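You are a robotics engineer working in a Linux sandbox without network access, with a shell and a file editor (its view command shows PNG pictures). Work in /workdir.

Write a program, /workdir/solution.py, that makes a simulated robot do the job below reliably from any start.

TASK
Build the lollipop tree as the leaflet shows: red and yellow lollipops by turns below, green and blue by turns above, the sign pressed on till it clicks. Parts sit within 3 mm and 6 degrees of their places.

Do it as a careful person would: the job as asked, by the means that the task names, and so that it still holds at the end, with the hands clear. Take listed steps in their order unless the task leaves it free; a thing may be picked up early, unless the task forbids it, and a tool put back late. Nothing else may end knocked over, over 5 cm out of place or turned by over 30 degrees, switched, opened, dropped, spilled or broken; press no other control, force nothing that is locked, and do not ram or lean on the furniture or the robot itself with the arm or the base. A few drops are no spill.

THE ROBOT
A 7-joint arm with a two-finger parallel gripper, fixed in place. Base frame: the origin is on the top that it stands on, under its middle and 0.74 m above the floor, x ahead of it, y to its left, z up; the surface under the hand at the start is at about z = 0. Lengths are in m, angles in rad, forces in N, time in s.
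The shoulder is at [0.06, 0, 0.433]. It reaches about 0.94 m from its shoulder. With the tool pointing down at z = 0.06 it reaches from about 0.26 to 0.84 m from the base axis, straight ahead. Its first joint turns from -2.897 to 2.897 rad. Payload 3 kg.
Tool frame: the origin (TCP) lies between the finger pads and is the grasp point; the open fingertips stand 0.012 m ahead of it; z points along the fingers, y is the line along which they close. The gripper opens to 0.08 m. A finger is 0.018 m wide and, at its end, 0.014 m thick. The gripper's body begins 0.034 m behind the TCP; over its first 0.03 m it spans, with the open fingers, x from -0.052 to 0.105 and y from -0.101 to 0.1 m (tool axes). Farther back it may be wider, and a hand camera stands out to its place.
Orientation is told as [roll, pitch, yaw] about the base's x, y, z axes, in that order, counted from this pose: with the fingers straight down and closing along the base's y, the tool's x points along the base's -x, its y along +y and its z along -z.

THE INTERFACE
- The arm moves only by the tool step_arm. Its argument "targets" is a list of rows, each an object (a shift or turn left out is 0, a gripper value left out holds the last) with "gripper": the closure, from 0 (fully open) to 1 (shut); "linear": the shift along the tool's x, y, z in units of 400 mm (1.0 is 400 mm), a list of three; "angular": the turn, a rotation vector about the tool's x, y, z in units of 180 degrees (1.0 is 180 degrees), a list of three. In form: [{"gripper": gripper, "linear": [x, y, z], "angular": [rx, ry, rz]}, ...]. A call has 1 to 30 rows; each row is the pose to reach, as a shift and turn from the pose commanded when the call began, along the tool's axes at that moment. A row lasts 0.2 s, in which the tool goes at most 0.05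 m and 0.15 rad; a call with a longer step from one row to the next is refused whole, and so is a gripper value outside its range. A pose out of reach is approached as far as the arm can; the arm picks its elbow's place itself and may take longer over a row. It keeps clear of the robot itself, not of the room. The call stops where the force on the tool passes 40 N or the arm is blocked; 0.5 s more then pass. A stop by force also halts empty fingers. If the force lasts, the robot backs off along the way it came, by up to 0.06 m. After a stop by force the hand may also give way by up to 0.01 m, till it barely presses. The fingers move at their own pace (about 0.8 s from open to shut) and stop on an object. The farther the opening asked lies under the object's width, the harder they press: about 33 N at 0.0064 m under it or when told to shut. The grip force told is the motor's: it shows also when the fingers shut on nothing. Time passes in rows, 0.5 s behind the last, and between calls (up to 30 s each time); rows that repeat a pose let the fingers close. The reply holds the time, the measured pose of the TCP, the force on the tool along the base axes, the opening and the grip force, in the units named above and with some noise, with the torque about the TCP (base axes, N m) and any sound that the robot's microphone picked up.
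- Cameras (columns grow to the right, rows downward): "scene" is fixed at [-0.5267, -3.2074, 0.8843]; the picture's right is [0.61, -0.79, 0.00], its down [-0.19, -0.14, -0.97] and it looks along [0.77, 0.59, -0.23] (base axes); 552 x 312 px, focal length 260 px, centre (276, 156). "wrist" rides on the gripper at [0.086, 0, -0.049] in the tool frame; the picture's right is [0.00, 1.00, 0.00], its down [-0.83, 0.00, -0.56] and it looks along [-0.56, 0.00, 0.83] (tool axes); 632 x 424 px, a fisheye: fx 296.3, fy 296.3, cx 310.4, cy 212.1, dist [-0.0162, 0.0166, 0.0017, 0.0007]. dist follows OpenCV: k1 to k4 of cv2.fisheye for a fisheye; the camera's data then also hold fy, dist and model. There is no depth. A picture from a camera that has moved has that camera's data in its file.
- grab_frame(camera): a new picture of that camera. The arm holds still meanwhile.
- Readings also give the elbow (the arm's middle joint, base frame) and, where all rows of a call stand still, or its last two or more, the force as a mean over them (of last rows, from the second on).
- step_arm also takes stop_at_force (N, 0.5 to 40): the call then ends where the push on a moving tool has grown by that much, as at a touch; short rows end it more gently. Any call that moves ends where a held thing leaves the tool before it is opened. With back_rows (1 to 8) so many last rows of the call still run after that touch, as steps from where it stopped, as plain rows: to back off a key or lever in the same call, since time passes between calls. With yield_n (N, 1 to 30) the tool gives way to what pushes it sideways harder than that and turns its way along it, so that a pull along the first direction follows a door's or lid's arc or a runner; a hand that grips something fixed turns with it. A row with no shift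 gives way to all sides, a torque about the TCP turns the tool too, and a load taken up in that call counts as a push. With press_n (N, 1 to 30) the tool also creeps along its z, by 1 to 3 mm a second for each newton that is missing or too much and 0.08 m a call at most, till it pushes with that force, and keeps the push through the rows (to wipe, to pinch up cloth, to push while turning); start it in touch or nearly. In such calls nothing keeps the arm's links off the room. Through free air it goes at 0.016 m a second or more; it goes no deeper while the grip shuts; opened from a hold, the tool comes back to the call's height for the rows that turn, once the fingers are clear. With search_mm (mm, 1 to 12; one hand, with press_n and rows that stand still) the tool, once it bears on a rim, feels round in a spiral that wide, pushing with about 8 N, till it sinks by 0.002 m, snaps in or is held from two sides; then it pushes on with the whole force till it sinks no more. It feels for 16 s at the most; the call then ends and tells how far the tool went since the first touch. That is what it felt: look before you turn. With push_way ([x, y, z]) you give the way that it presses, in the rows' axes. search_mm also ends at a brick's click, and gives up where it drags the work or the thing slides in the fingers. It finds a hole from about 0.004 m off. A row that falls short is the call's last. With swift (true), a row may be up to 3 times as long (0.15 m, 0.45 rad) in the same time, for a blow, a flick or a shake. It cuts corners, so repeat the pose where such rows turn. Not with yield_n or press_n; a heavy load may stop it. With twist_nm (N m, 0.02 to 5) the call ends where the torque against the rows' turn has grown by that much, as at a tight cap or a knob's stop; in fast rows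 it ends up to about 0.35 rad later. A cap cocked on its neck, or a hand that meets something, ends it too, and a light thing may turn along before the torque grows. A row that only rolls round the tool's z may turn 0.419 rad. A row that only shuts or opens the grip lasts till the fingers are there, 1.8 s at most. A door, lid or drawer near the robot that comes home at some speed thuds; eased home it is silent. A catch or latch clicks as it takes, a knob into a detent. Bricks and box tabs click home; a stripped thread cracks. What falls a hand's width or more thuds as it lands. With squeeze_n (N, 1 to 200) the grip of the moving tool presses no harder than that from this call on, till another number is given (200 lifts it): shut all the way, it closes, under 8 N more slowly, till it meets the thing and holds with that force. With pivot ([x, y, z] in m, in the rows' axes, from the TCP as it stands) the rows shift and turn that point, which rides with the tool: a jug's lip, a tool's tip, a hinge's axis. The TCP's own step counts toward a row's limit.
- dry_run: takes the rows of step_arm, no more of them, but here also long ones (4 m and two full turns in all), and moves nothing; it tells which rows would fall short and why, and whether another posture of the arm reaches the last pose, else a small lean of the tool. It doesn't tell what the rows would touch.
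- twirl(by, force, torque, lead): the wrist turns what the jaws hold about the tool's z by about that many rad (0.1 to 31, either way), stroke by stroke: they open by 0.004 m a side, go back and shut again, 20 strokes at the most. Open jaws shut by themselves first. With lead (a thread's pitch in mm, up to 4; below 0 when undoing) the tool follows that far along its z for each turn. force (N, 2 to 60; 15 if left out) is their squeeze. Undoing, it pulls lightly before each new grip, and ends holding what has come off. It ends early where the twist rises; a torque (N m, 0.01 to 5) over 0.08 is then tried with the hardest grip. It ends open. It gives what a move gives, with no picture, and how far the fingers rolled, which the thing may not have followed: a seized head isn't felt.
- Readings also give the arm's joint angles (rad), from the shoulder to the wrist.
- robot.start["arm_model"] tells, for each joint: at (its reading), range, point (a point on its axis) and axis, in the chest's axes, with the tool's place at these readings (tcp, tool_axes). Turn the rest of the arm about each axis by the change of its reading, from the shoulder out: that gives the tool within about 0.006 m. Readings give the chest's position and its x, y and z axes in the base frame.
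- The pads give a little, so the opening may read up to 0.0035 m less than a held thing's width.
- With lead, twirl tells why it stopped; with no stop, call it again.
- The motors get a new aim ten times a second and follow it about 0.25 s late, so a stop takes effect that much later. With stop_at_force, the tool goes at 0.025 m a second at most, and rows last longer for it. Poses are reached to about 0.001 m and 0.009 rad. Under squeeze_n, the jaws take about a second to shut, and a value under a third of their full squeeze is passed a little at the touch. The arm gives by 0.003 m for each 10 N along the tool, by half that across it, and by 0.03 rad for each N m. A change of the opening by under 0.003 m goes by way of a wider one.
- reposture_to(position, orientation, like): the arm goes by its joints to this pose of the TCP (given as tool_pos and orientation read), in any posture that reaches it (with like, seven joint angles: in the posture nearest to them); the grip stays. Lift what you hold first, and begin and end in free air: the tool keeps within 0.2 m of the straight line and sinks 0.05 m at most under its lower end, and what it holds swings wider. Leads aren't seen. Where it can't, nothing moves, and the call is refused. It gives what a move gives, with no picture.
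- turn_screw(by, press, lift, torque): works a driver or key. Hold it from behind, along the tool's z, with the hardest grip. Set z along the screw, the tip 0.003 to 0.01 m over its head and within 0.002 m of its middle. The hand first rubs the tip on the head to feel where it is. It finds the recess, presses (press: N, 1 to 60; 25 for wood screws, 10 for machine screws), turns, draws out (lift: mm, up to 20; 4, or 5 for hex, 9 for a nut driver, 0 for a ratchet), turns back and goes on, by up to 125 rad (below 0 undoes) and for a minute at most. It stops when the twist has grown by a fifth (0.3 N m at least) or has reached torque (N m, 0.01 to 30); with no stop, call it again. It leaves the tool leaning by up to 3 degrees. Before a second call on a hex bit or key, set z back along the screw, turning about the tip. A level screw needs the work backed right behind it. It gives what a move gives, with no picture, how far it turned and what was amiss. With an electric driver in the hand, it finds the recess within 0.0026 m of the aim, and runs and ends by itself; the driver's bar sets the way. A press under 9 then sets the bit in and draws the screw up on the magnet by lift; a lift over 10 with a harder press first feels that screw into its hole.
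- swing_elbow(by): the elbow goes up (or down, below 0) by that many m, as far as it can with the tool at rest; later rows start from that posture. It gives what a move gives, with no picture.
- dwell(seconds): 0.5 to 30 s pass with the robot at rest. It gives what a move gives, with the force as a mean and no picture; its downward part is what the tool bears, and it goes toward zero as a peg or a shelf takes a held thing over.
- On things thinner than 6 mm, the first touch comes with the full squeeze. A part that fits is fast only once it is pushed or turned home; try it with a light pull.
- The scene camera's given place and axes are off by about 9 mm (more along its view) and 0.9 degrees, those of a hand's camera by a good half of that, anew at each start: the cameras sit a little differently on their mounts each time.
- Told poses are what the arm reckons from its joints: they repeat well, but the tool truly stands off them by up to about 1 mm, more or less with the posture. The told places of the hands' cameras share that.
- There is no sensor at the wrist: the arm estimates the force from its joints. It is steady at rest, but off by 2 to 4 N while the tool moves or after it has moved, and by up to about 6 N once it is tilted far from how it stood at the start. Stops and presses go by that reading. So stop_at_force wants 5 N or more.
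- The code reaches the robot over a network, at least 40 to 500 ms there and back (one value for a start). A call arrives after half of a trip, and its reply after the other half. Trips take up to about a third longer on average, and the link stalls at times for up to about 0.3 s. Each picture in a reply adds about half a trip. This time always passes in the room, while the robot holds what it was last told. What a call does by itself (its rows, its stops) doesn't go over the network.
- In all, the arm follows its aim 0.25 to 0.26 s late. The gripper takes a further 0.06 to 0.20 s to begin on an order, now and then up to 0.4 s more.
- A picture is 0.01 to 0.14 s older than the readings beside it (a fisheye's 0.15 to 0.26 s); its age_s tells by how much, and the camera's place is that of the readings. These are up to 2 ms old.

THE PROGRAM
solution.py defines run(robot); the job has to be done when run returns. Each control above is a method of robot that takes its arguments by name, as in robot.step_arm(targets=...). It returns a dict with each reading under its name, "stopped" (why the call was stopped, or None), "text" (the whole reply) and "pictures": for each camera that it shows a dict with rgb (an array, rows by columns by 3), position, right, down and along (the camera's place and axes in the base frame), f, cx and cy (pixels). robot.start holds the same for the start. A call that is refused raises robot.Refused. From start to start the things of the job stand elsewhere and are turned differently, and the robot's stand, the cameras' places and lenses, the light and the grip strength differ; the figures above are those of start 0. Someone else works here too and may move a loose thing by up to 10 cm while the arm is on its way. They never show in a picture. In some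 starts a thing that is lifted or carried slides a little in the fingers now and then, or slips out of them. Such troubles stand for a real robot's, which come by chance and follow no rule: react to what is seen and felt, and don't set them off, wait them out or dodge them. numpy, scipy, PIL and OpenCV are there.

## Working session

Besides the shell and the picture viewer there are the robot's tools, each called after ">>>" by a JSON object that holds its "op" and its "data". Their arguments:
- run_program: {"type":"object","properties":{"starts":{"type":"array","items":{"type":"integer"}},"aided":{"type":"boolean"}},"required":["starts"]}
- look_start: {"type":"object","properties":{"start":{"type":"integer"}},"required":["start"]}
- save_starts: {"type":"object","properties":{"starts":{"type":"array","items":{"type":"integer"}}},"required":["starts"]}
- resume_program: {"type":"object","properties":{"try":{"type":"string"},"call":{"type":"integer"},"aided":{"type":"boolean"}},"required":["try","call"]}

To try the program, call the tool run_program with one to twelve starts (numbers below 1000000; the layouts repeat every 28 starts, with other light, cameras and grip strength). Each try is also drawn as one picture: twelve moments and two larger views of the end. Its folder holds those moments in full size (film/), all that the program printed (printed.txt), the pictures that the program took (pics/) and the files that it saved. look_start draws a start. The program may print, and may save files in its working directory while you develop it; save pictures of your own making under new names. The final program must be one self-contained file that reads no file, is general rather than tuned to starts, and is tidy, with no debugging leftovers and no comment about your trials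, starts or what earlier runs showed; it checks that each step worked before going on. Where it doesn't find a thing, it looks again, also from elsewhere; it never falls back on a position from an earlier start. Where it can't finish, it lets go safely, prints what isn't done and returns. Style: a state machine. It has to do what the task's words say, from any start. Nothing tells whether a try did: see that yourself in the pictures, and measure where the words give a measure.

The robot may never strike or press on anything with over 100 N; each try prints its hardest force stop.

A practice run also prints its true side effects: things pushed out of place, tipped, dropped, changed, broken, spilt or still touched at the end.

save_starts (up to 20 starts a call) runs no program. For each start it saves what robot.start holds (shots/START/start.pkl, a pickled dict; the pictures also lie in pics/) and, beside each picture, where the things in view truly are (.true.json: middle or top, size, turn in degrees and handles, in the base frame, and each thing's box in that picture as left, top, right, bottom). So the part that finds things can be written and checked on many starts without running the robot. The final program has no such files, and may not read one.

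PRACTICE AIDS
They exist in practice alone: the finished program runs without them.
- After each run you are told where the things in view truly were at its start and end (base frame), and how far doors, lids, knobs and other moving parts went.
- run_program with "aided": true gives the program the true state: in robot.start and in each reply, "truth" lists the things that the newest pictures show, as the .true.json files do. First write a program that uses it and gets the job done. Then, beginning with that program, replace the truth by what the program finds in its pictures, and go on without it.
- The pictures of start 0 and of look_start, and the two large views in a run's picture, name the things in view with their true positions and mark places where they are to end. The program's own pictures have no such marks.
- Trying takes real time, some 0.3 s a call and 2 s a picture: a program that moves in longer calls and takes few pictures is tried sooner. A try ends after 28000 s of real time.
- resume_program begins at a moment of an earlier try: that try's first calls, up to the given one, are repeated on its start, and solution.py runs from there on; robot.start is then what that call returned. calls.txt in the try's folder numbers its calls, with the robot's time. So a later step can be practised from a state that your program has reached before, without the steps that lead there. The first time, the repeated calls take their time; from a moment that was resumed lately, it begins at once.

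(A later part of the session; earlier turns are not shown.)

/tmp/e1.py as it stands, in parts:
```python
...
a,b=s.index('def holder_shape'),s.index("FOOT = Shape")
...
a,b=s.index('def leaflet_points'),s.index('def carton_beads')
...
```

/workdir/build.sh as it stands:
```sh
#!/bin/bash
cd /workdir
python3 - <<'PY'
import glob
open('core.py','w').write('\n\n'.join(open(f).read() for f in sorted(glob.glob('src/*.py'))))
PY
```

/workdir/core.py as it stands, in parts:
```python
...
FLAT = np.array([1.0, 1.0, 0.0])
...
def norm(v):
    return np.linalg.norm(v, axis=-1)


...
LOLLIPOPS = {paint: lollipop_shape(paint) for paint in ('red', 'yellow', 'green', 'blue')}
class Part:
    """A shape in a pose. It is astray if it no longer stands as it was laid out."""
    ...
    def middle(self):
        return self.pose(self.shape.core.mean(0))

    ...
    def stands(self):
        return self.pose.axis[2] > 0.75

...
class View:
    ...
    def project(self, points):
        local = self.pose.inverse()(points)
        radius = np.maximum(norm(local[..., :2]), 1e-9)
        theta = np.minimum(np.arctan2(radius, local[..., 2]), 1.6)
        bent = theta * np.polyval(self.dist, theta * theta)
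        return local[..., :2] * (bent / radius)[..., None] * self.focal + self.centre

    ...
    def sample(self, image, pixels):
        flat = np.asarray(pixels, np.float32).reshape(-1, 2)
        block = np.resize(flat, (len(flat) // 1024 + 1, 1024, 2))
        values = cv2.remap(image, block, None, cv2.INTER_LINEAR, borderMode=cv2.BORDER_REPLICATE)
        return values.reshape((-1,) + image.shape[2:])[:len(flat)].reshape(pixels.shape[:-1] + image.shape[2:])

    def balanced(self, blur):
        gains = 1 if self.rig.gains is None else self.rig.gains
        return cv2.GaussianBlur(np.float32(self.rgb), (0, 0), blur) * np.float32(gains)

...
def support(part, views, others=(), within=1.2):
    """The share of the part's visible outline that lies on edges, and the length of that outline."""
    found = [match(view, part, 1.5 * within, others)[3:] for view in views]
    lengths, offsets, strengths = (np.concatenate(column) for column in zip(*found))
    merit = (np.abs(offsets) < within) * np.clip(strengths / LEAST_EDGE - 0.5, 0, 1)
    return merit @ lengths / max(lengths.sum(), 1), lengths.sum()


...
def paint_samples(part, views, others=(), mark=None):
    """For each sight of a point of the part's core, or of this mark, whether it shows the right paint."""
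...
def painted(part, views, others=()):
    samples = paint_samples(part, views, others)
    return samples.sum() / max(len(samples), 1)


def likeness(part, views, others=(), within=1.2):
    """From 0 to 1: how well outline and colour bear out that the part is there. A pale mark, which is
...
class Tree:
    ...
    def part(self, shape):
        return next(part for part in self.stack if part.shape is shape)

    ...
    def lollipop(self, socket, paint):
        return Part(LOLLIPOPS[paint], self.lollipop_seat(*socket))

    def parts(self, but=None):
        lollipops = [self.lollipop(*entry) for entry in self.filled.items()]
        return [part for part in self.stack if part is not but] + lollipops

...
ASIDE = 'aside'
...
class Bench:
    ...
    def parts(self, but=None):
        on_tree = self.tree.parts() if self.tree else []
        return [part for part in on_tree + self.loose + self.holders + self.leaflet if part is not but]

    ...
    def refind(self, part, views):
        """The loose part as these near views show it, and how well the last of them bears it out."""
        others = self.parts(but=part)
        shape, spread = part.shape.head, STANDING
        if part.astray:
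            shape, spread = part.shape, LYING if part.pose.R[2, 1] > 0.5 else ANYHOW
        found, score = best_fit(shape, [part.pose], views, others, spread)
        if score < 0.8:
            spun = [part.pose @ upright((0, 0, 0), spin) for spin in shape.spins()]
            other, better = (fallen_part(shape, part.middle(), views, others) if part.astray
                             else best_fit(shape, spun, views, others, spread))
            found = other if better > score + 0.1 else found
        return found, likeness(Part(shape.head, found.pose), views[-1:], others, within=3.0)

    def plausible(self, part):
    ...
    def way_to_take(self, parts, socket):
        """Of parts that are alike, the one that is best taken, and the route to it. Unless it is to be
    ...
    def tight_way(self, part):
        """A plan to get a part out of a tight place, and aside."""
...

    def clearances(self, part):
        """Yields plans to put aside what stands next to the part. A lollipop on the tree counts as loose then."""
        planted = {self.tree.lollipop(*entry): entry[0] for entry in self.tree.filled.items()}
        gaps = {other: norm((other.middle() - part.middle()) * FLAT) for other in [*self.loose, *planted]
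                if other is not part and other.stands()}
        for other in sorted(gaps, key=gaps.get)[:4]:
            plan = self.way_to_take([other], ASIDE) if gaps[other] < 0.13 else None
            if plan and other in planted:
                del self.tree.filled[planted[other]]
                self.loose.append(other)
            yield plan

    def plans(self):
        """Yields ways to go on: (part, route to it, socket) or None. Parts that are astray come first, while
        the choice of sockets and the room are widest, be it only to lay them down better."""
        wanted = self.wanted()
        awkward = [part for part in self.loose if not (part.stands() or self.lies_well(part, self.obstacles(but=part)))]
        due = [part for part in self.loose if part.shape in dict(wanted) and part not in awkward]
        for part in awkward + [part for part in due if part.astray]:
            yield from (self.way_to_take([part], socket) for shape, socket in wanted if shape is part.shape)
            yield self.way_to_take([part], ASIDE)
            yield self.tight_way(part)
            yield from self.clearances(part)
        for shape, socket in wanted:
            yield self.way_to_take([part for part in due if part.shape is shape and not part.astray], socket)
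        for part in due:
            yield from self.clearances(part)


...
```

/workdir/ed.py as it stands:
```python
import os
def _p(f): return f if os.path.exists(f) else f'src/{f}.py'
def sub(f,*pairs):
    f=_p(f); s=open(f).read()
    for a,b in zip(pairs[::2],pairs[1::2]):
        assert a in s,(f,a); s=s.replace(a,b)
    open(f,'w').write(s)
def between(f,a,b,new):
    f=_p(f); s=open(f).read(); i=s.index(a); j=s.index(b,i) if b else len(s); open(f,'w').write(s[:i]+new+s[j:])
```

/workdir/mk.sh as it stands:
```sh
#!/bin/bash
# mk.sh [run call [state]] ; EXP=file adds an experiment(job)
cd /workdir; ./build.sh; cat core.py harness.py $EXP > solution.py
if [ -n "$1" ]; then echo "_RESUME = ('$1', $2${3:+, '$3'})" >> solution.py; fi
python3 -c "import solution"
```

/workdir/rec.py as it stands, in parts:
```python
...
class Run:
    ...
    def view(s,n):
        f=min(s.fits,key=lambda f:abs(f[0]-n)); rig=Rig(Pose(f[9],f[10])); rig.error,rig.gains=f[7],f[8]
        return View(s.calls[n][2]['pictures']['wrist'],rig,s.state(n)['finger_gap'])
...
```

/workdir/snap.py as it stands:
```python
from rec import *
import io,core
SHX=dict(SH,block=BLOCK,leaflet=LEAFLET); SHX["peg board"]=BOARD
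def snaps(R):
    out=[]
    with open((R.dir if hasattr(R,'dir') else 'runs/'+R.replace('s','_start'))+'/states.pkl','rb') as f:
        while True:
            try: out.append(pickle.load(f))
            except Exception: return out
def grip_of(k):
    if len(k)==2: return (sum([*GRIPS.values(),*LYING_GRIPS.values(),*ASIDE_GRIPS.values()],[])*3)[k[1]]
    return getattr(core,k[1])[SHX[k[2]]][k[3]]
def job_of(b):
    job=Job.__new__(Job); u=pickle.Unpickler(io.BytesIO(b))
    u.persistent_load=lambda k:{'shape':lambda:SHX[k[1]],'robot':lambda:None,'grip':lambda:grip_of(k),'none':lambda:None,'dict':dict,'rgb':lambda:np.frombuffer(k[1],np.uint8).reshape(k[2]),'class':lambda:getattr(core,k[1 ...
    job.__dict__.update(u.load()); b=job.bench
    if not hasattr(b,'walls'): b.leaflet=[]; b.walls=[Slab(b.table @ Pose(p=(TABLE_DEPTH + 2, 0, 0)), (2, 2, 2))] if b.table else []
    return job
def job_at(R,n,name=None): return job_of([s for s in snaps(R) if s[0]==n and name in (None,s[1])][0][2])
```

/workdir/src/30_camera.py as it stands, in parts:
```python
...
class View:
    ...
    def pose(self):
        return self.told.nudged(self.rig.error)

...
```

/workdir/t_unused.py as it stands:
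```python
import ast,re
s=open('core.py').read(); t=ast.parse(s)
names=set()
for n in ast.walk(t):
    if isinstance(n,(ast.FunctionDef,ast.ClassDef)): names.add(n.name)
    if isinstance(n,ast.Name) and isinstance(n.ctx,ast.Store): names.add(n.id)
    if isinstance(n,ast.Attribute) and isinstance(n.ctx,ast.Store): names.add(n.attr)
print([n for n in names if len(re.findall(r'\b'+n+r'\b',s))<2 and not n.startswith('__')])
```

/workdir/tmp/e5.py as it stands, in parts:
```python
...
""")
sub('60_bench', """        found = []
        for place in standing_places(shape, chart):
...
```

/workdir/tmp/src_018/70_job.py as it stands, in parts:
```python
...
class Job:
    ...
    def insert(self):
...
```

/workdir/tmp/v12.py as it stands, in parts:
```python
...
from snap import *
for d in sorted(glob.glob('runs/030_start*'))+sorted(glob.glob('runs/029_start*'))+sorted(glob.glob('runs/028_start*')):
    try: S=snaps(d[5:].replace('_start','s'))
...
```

View /workdir/tmp/m1.png

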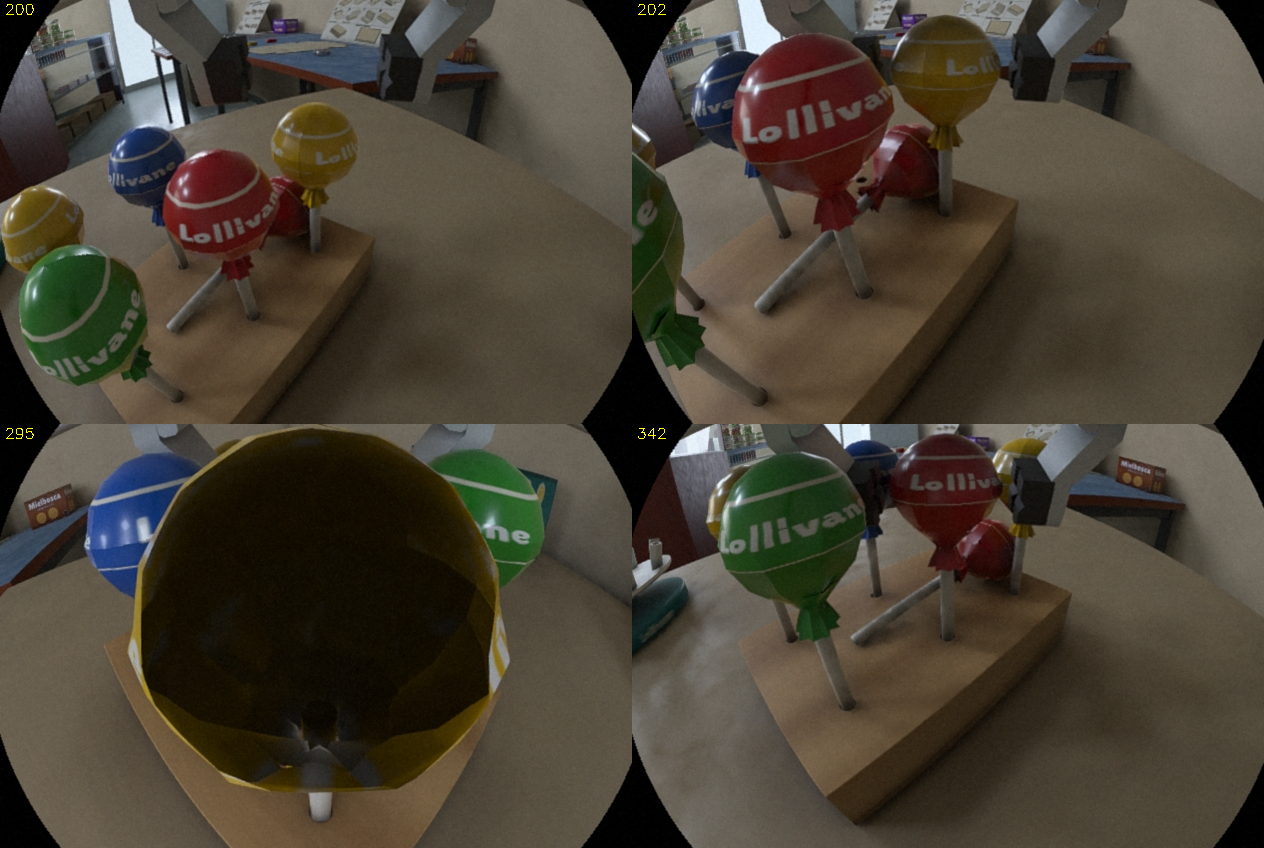

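```bash
cd /workdir; cat src/30_camera.py; cat > tmp/v13.py <<'E'
import sys,time; sys.path.insert(0,'/workdir')
from snap import *
R=Run('030s101')
for n0,ns in ((192,(198,200,202)),(239,(245,247,249)),(286,(291,293,295))):
    j=job_at(R,n0,'approach'); b=j.bench; p=j.part; others=b.parts(but=p)
    for n in ns:
        v=R.view(n); h=Part(p.shape.head,p.pose)
        print(n,'likeness %.2f'%likeness(h,[v],others,3.0),np.round(support(h,[v],others,3.0),2),np.round(support(h,[v],(),3.0),2),'paint',len(paint_samples(h,[v],others)),painted(h,[v],others),painted(h,[v]),
          [(o.shape.name,np.round(o.pose.p*100)) for o in others if support(h,[v],[o],3.0)[1]<support(h,[v],(),3.0)[1]-1])
E
python3 tmp/v13.py
```

```text
# ---------------------------------------------------------------- camera

def told_pose(picture):
    u, _, vt = np.linalg.svd(np.array([picture['right'], picture['down'], picture['along']]).T)
    return Pose(u @ vt, picture['position'])


class Rig:
    """What is known about the wrist camera: its told seat on the tool, how far it truly sits
    off that (a twist), and the gains that balance the table to TABLE_RGB."""

    def __init__(self, seat):
        self.seat, self.error, self.gains = seat, np.zeros(6), None


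class View:
    """A picture of the wrist camera, taken with the fingers `gap` apart. The load is what they
    hold, as a part in the tool's frame."""

    def __init__(self, picture, rig, gap, load=None):
        self.rgb = np.asarray(picture['rgb'], np.uint8)
        self.light = linear(self.rgb)
        self.told, self.rig = told_pose(picture), rig
        self.focal = np.array([picture['f'], picture.get('fy', picture['f'])])
        self.centre = np.array([picture['cx'], picture['cy']])
        self.dist = np.append(np.array(picture.get('dist', np.zeros(4)))[::-1], 1)
        self.size = np.array(self.rgb.shape[1::-1])
        self.hand = np.concatenate([finger_boxes(gap), PALM_BOX])
        self.load, self.masks, self.masks_gains = load, {}, None

    def of_load(self):
        """The same picture in the tool's frame, for measuring the load."""
        view = copy.copy(self)
        view.told, view.load = self.rig.seat, None
        return view

    @property
    def pose(self):
        return self.told.nudged(self.rig.error)

    @property
    def tool(self):
        return self.told @ self.rig.seat.inverse()

    def project(self, points):
        local = self.pose.inverse()(points)
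        radius = np.maximum(norm(local[..., :2]), 1e-9)
        theta = np.minimum(np.arctan2(radius, local[..., 2]), 1.6)
        bent = theta * np.polyval(self.dist, theta * theta)
        return local[..., :2] * (bent / radius)[..., None] * self.focal + self.centre

    def sight(self, points):
        """The points' pixels, and which of them lie within the picture, clear of the hand and its load."""
        pixels = self.project(points).astype(np.float32)
        shown = (np.all((pixels > 3) & (pixels < self.size - 4), -1)
                 & (norm((pixels - self.centre) / self.focal) < 1.03))
        doubtful = shown & (pixels[..., 1] > self.centre[1])
        into_tool = self.tool.inverse()
        shown[doubtful] = ~boxes_between(self.hand, into_tool(self.pose.p), into_tool(points[doubtful]), 0.001)
        if self.load:
            shown[shown] = ~self.load.hides(into_tool(points[shown]), into_tool(self.pose.p))
        return pixels, shown

    def shows(self, points, others=()):
        """Which points are in sight and not hidden by the other parts."""
        shown = self.sight(points)[1]
        for other in others:
            if shown.any():
                shown &= ~other.hides(points, self.pose.p)
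        return shown

    def sample(self, image, pixels):
        flat = np.asarray(pixels, np.float32).reshape(-1, 2)
        block = np.resize(flat, (len(flat) // 1024 + 1, 1024, 2))
        values = cv2.remap(image, block, None, cv2.INTER_LINEAR, borderMode=cv2.BORDER_REPLICATE)
        return values.reshape((-1,) + image.shape[2:])[:len(flat)].reshape(pixels.shape[:-1] + image.shape[2:])

    def balanced(self, blur):
        gains = 1 if self.rig.gains is None else self.rig.gains
        return cv2.GaussianBlur(np.float32(self.rgb), (0, 0), blur) * np.float32(gains)

    def paint_at(self, paint, pixels):
        """1 where the picture has this paint, else 0."""
        if self.masks_gains is not self.rig.gains or not self.masks:
            hsv = cv2.cvtColor(self.balanced(0.8), cv2.COLOR_RGB2HSV)
            self.masks = {name: np.uint8(255) * colour.covers(hsv) for name, colour in PAINTS.items()}
            self.masks_gains = self.rig.gains
        return self.sample(self.masks[paint], pixels) / np.float32(255)

    def edges(self, pixels, normals, contrast, reach):
        """Offsets along the normals to the nearest fitting edges, and how strong these are."""
        steps = np.arange(-reach - 2, reach + 2.01, 0.5)
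        line = pixels[:, None] + steps[:, None] * normals[:, None]
        beside = (normals[:, ::-1] * [1, -1])[:, None]
        profile = sum(self.sample(self.light, line + k * beside) for k in (-1, 0, 1)) / 3
        level = ndimage.uniform_filter1d(profile.mean(2), 17, axis=1, mode='nearest')[..., None] + 0.004
        drop = -ndimage.gaussian_filter1d(np.concatenate([profile, tint(profile)], 2), 1.4, 1, 1, mode='nearest')
        drop = np.concatenate([drop[..., :3] * 232 / level ** 0.55, drop[..., 3:] * 600], 2)
        strength = np.maximum(np.sum(drop * contrast[:, None, :6], 2), contrast[:, 6:] * norm(drop[..., :3]))
        peak = (strength[:, 1:-1] >= strength[:, :-2]) & (strength[:, 1:-1] >= strength[:, 2:])
        merit = peak * (np.minimum(strength, 40) * np.exp(-0.5 * (steps / reach) ** 2))[:, 1:-1]
        row, best = np.arange(len(pixels)), merit.argmax(1) + 1
        before, at, after = (strength[row, best + k] for k in (-1, 0, 1))
        shift = np.clip(0.25 * (before - after) / np.minimum(before - 2 * at + after, -1e-9), -0.5, 0.5)
        return steps[best] + shift, at * (merit.max(1) > 0)
198 likeness 0.96 [ 0.96 76.9 ] [ 0.96 76.9 ] paint 16 0.76691175 0.76691175 []
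200 likeness 0.68 [ 0.68 98.69] [ 0.68 98.69] paint 16 0.8546569 0.8546569 []
202 likeness 0.24 [  0.51 112.31] [  0.51 112.31] paint 16 0.1875 0.1875 []
245 likeness 0.95 [ 0.95 76.92] [ 0.95 76.92] paint 16 0.72450984 0.72450984 []
247 likeness 0.59 [ 0.59 97.66] [ 0.59 97.66] paint 16 0.99264705 0.99264705 []
249 likeness 0.25 [  0.42 111.31] [  0.42 111.31] paint 16 0.2367647 0.2367647 []
291 likeness 0.74 [ 0.74 76.92] [ 0.74 76.92] paint 16 0.6776961 0.6776961 []
293 likeness 0.78 [ 0.78 96.68] [ 0.78 96.68] paint 16 0.875 0.875 []
295 likeness 0.00 [0. 0.] [  0.01 111.4 ] paint 0 0.0 0.0 [('yellow lollipop', array([ 61., -40.,   9.]))]
```

```bash
cd /workdir; grep -n "PAINTS\b" -A12 src/25_shapes.py | head -70; cat > tmp/v13.py <<'E'
import sys,time; sys.path.insert(0,'/workdir')
from snap import *
R=Run('030s101')
j=job_at(R,192,'approach'); p=j.part
for n in (198,200,202):
    v=R.view(n); h=Part(p.shape.head,p.pose); hsv=cv2.cvtColor(v.balanced(0.8), cv2.COLOR_RGB2HSV)
    print(n,v.rig.gains); print(np.round(v.sample(hsv,v.project(h.pose(h.shape.core))),2).T)
E
python3 tmp/v13.py
```

```text
32:PAINTS = {
33-    'table': Paint(TABLE_RGB, (24, 46), (0.25, 0.5), 50),
34-    'white': Paint((190, 178, 165), (0, 360), (0.0, 0.25), 120),
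35-    'pale': Paint((190, 178, 165), (0, 360), (0.0, 0.27), 50),
36-    'teal': Paint((45, 115, 112), (145, 200), (0.2, 1.0), 30),
37-    'pink': Paint((190, 50, 95), (320, 378), (0.25, 1.0), 60),
38-    'red': Paint((185, 45, 45), (348, 373), (0.5, 1.0), 60),
39-    'yellow': Paint((220, 170, 45), (36, 56), (0.6, 1.0), 100),
40-    'green': Paint((70, 135, 55), (80, 135), (0.35, 1.0), 45),
41-    'blue': Paint((60, 95, 160), (205, 240), (0.35, 1.0), 50),
42-}
43-WHITER = np.array([0.42, 0.53, 0.74, 0, 0, 0, 0.5])
44-DARKER = np.array([-0.58, -0.58, -0.58, 0, 0, 0, 0])
198 [1.33 1.2  1.07]
[[ 38.27  38.62  37.66  39.86  41.24  42.74  42.84  42.74  41.45  41.93  43.18  40.83  38.35  37.48  40.87  41.52]
 [  0.5    0.55   0.57   0.9    0.92   0.91   0.91   0.93   0.92   0.93   0.94   0.84   0.61   0.58   0.88   0.89]
 [238.66 196.19 153.28 137.03 154.58 203.54 204.83 184.16 170.62 165.56 187.41 158.99 158.5  155.34 155.13 172.19]]
200 [1.33 1.2  1.07]
[[ 36.78  37.98  39.69  38.53  38.45  37.58  39.61  39.66  38.95  39.34  39.34  38.93  38.36  39.5   37.75  37.87]
 [  0.66   0.79   0.77   0.85   0.82   0.62   0.87   0.87   0.84   0.85   0.87   0.94   0.96   0.99   0.76   0.64]
 [145.83 120.74 108.58 107.67 106.72 112.5  104.64 102.4  103.57 102.53 101.62 101.54 100.74  96.56 101.8  115.5 ]]
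202 [1.33 1.2  1.07]
[[ 35.87  38.42  33.49  35.49  38.19  38.33  35.79  33.43  37.03  38.29  38.5   37.43  37.93  38.15  38.08  38.04]
 [  0.61   0.82   0.37   0.42   0.8    0.85   0.58   0.5    0.54   0.67   0.7    0.97   0.98   0.98   0.96   0.95]
 [118.71 108.83 117.19  96.42 106.   101.29  90.47  91.39  93.21  87.13  85.89  88.55  87.58  86.44  90.21  90.82]]
```

```bash
cd /workdir; cat > tmp/v14.py <<'E'
import sys,time; sys.path.insert(0,'/workdir')
from snap import *
from multiprocessing import Pool
def one(r):
    R=Run(r); S=snaps(R); out=[]
    for s in S:
        if s[1]!='grasp': continue
        j=job_of(s[2]); p=j.part
        if p.shape not in LOLLIPOPS.values(): continue
        v=R.view(s[0]); h=Part(p.shape.head,p.pose); others=j.bench.parts(but=p)
        hsv=v.sample(cv2.cvtColor(v.balanced(0.8), cv2.COLOR_RGB2HSV),v.project(h.pose(h.shape.core)))
        out.append('%s%d/%d/%d'%(p.shape.paint[0],100*likeness(h,[v],others,3.0),100*painted(h,[v],others),np.median(hsv[:,2])))
    return r+' '+' '.join(out)
with Pool(2) as p:
    for l in p.imap(one,[d[5:].replace('_start','s') for d in sorted(glob.glob('runs/030_start*'))+sorted(glob.glob('runs/029_start*'))[:4]]): print(l,flush=True)
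E
time python3 tmp/v14.py; sed -n 1,31p src/25_shapes.py
```

```text
030s100 y91/70/207 r70/89/122 r71/83/131 y49/81/129 r69/87/155 y65/81/119 r83/74/210 y75/87/195 b97/75/103 g90/68/84 g84/100/111 b96/81/64
030s101 r84/99/79 r90/59/83 y89/49/181 b71/55/56 r62/100/101 r74/75/172 r90/76/164 r95/88/81 r84/80/178 y99/93/227 y100/100/219 y55/81/125 y89/81/186 y82/85/237 y47/64/116 r83/93/114 y78/100/140 r78/75/218 b81/88/168 g77/93/131 g95/94/79 b83/70/80
030s106 y70/92/206 r66/93/125 r69/93/190 y61/93/132 y78/75/196 r65/76/83 r81/100/104 y83/53/102 b94/88/101 g95/62/145 g89/94/81 b75/95/71
030s110 y65/87/236 r82/80/169 r79/70/205 y77/80/185 y72/93/128 r69/75/181 r87/83/174 y39/68/114 b91/81/95 g93/83/125 g79/86/89 b82/67/81
030s111 r91/85/133 y73/85/213 r58/93/141 y67/74/184 r66/75/105 y77/75/143 r78/80/149 y64/64/102 b93/83/84 g93/75/97 g88/87/75 b86/68/70
030s87 r69/100/100 y50/100/141 y45/75/110 r85/81/102 r88/86/103 y60/93/138 y64/65/121 b90/93/167 g96/100/114 r93/87/115 g89/100/125 b86/87/124 g89/93/63 b94/62/82
030s88 y59/85/121 r82/100/111 r84/82/113 y45/87/149 r85/81/140 y51/78/130 r78/85/117 y70/100/189 b89/68/79 g97/77/85 g89/75/94 b89/81/88
030s91 r76/87/150 y73/90/171 y90/89/186 y100/81/145 y49/92/164 r83/71/152 y70/81/183 r78/75/176 r83/83/118 r82/87/106 y66/91/167 g86/73/126 b97/87/133 g78/59/87 b68/95/59
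030s92 y76/69/191 r79/96/153 r73/66/173 y41/88/128 r53/97/129 b93/100/145 r50/100/145 y68/75/202 y62/92/164 r80/74/104 r82/100/115
030s96 r72/83/159 y75/77/216 r61/85/129 r73/100/132 r94/86/122 y84/81/228 y90/75/200 r78/54/133 y87/81/184 b95/100/119 r69/87/164 b95/100/134 g90/76/129 g82/99/65 b92/91/147
030s97 y82/80/232 r82/87/152 r88/84/108 y97/81/254 y54/93/155 r96/92/91 r72/75/112 y70/88/129 b94/87/112 g89/100/94 g93/78/87 g98/100/60 b96/81/70 b86/100/171 g70/97/124 y99/87/225 b46/0/117 y100/100/193 b86/93/154 g87/79/104
030s98 y75/81/199 r84/93/144 r93/72/153 y62/87/131 y89/84/203 r90/85/143 y79/85/194 r93/83/154 g83/93/103 b98/74/113 g90/93/107 b92/94/109
029s58 r89/72/149 y49/87/137 y39/83/123 r70/90/114 r81/87/148 y47/68/116 r94/78/133 y75/75/207 b90/84/99 g98/70/121 g96/75/113 b83/100/96
029s62 y80/74/201 r83/88/200 r72/69/178 y82/80/215 y81/87/260 r64/81/167 y83/99/137 b100/100/172 r95/60/243 b94/100/133 g90/75/129 g83/69/153 b82/48/104
029s66 r78/91/120 y68/86/185 y90/72/190 r85/64/143 r71/94/124 y56/88/136 r86/81/121 y76/73/177 b82/67/138 g86/74/135 g99/75/89 b88/93/101
029s67 y40/56/115 r74/93/134 y77/91/180 r85/87/133 r85/80/156 y90/87/160 r59/82/103 y40/93/143 g82/87/80 b90/61/100 g79/100/64 b87/66/74
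# ---------------------------------------------------------------- shapes

TABLE_RGB = np.array([150.0, 125.0, 95.0])
NO_BEADS = np.zeros((0, 4))


def linear(rgb):
    return (np.asarray(rgb, np.float32) / 255) ** 2.2


def tint(light):
    """Colour without brightness, which shadows leave alone."""
    return light / (light.sum(-1, keepdims=True) + 0.01)


class Paint:
    """A colour as it looks once the table has been balanced to TABLE_RGB. Its contrast is the
    change at an edge against the table: three numbers for the light, three for the tint, and
    one for how much a change of any other kind counts."""

    def __init__(self, rgb, hue, saturation, least_value):
        light, table = linear(rgb), linear(TABLE_RGB)
        self.contrast = np.hstack([0.6 * unit(light - table), 0.5 * unit(tint(light) - tint(table)), 0])
        self.hue, self.saturation, self.least_value = hue, saturation, least_value

    def covers(self, hsv):
        low, high = self.hue
        return (((hsv[..., 0] - low) % 360 <= high - low) & (hsv[..., 2] >= self.least_value)
                & (hsv[..., 1] >= self.saturation[0]) & (hsv[..., 1] <= self.saturation[1]))


real	0m6.512s
user	0m9.466s
sys	0m2.768s
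```

```bash
cd /workdir; python3 - <<'E'
from ed import *
sub('60_bench','''"""The loose part as these near views show it, and how well the last of them bears it out."""''','''"""The loose part as these near views show it, and how well they bear it out, above all the last."""''',
'''        return found, likeness(Part(shape.head, found.pose), views[-1:], others, within=3.0)
''','''        head = Part(shape.head, found.pose)
        return found, np.mean([likeness(head, some, others, within=3.0) for some in (views, views[-1:])])
''')
between('60_bench','    def clearances','    def plans','''    def clearances(self, part, wanted):
        """Yields plans to take away what stands next to the part: onto the tree if it is wanted there, else
        aside. A lollipop on the tree counts as loose then."""
        planted = {self.tree.lollipop(*entry): entry[0] for entry in self.tree.filled.items()}
        gaps = {other: norm((other.middle() - part.middle()) * FLAT) for other in [*self.loose, *planted]
                if other is not part and other.stands()}
        for other in [other for other in sorted(gaps, key=gaps.get)[:4] if gaps[other] < 0.13]:
            sockets = [socket for shape, socket in wanted if shape is other.shape and other not in planted]
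            yield from (self.way_to_take([other], socket) for socket in sockets[:1])
            plan = self.way_to_take([other], ASIDE)
            if plan and other in planted:
                del self.tree.filled[planted[other]]
                self.loose.append(other)
            yield plan

''')
sub('60_bench','''            yield self.tight_way(part)
            yield from self.clearances(part)''','''            yield self.tight_way(part)
            yield from self.clearances(part, wanted)''','''        for part in due:
            yield from self.clearances(part)''','''        for part in due:
            yield from self.clearances(part, wanted)''')
E
./build.sh; cat tmp/v8.py; cat > tmp/v15.py <<'E'
import sys,time; sys.path.insert(0,'/workdir')
from snap import *
for r,n in (('030s101',192),('030s101',388),('030s87',387),('030s96',673)):
    R=Run(r); S=snaps(R); s=[x for x in S if x[1]=='choose' and x[0]==n][-1]; j=job_of(s[2]); t=time.time()
    plan=next(filter(None,j.bench.plans()),None)
    print(r,n,plan and (plan[0].shape.name,np.round(plan[0].middle()*100),plan[2] if plan[2]==ASIDE else plan[2][1],round(plan[1].cost,2)),round(time.time()-t),flush=True)
R=Run('030s101')
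for n0,ns in ((192,(198,200,202)),(239,(245,247,249)),(286,(291,293,295))):
    j=job_at(R,n0,'approach'); V=[R.view(n) for n in ns]
    print([round(j.bench.refind(j.part,V[:k])[1],2) for k in (1,2,3)])
E
time python3 tmp/v15.py
```

```text
import sys,time; sys.path.insert(0,'/workdir')
from t_odd import *
import core
R=Run(sys.argv[1]); tilt=lambda p:round(np.degrees(np.arccos(p.pose.axis[2])),1)
for k in map(int,sys.argv[2:]):
    j,V,ok,log=stock(R,k); b=j.bench; sc={id(p):s for _,_,r_ in log for s,p in r_}
    print(k,[(p.shape.name[:3],(p.pose.p*1000).round(1).tolist(),tilt(p),round(np.degrees(bearing(p.pose.axis))),round(sc[id(p)],2)) for p in b.loose if p.astray],flush=True)
    t=time.time(); plan=next(filter(None,b.plans()),None)
    if plan: print('    ->',plan[0].shape.name,plan[0].pose.p*1000,plan[2] if plan[2] is ASIDE else 'tree',plan[1].choice[0].height,plan[1].choice[1:],round(plan[1].cost,2),round(time.time()-t,1),flush=True)
030s101 192 ('yellow lollipop', array([ 67., -48.,   9.]), 4, np.float64(0.32)) 11
030s101 388 ('yellow lollipop', array([ 67., -48.,   9.]), 4, np.float64(0.32)) 10
030s87 387 ('blue lollipop', array([20., -7.,  9.]), 'aside', np.float64(0.14)) 1
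030s96 673 ('blue lollipop', array([18., 23.,  9.]), 'aside', np.float64(1.97)) 4
[np.float64(0.96), np.float64(0.8), np.float64(0.5)]
[np.float64(0.95), np.float64(0.78), np.float64(0.46)]
[np.float64(0.8), np.float64(0.84), np.float64(0.41)]
real	0m29.340s
user	0m27.509s
sys	0m1.959s
```

```bash
cd /workdir; ./build.sh; awk 'length>120' core.py; python3 t_unused.py; cp core.py core_031.py; cp -r src src_bak_031; ./mk.sh; tail -5 solution.py; df -h . | tail -1
```

```text
[]
    rec = _Rec(robot); _instrument(rec); t = _tm.time()
    try: _resume(rec, *_RESUME) if '_RESUME' in globals() else _run(rec)
    except Exception: _log(_tb.format_exc()); print(_tb.format_exc()[-600:])
    _pk.dump(_FITS, open('fits.pkl', 'wb'))
    print('calls', rec.n, 'clock', rec.clock, 'real', round(_tm.time() - t), 'MB', __import__('resource').getrusage(0).ru_maxrss >> 10)
/dev/vda        252G   27G   55G  33% /
```

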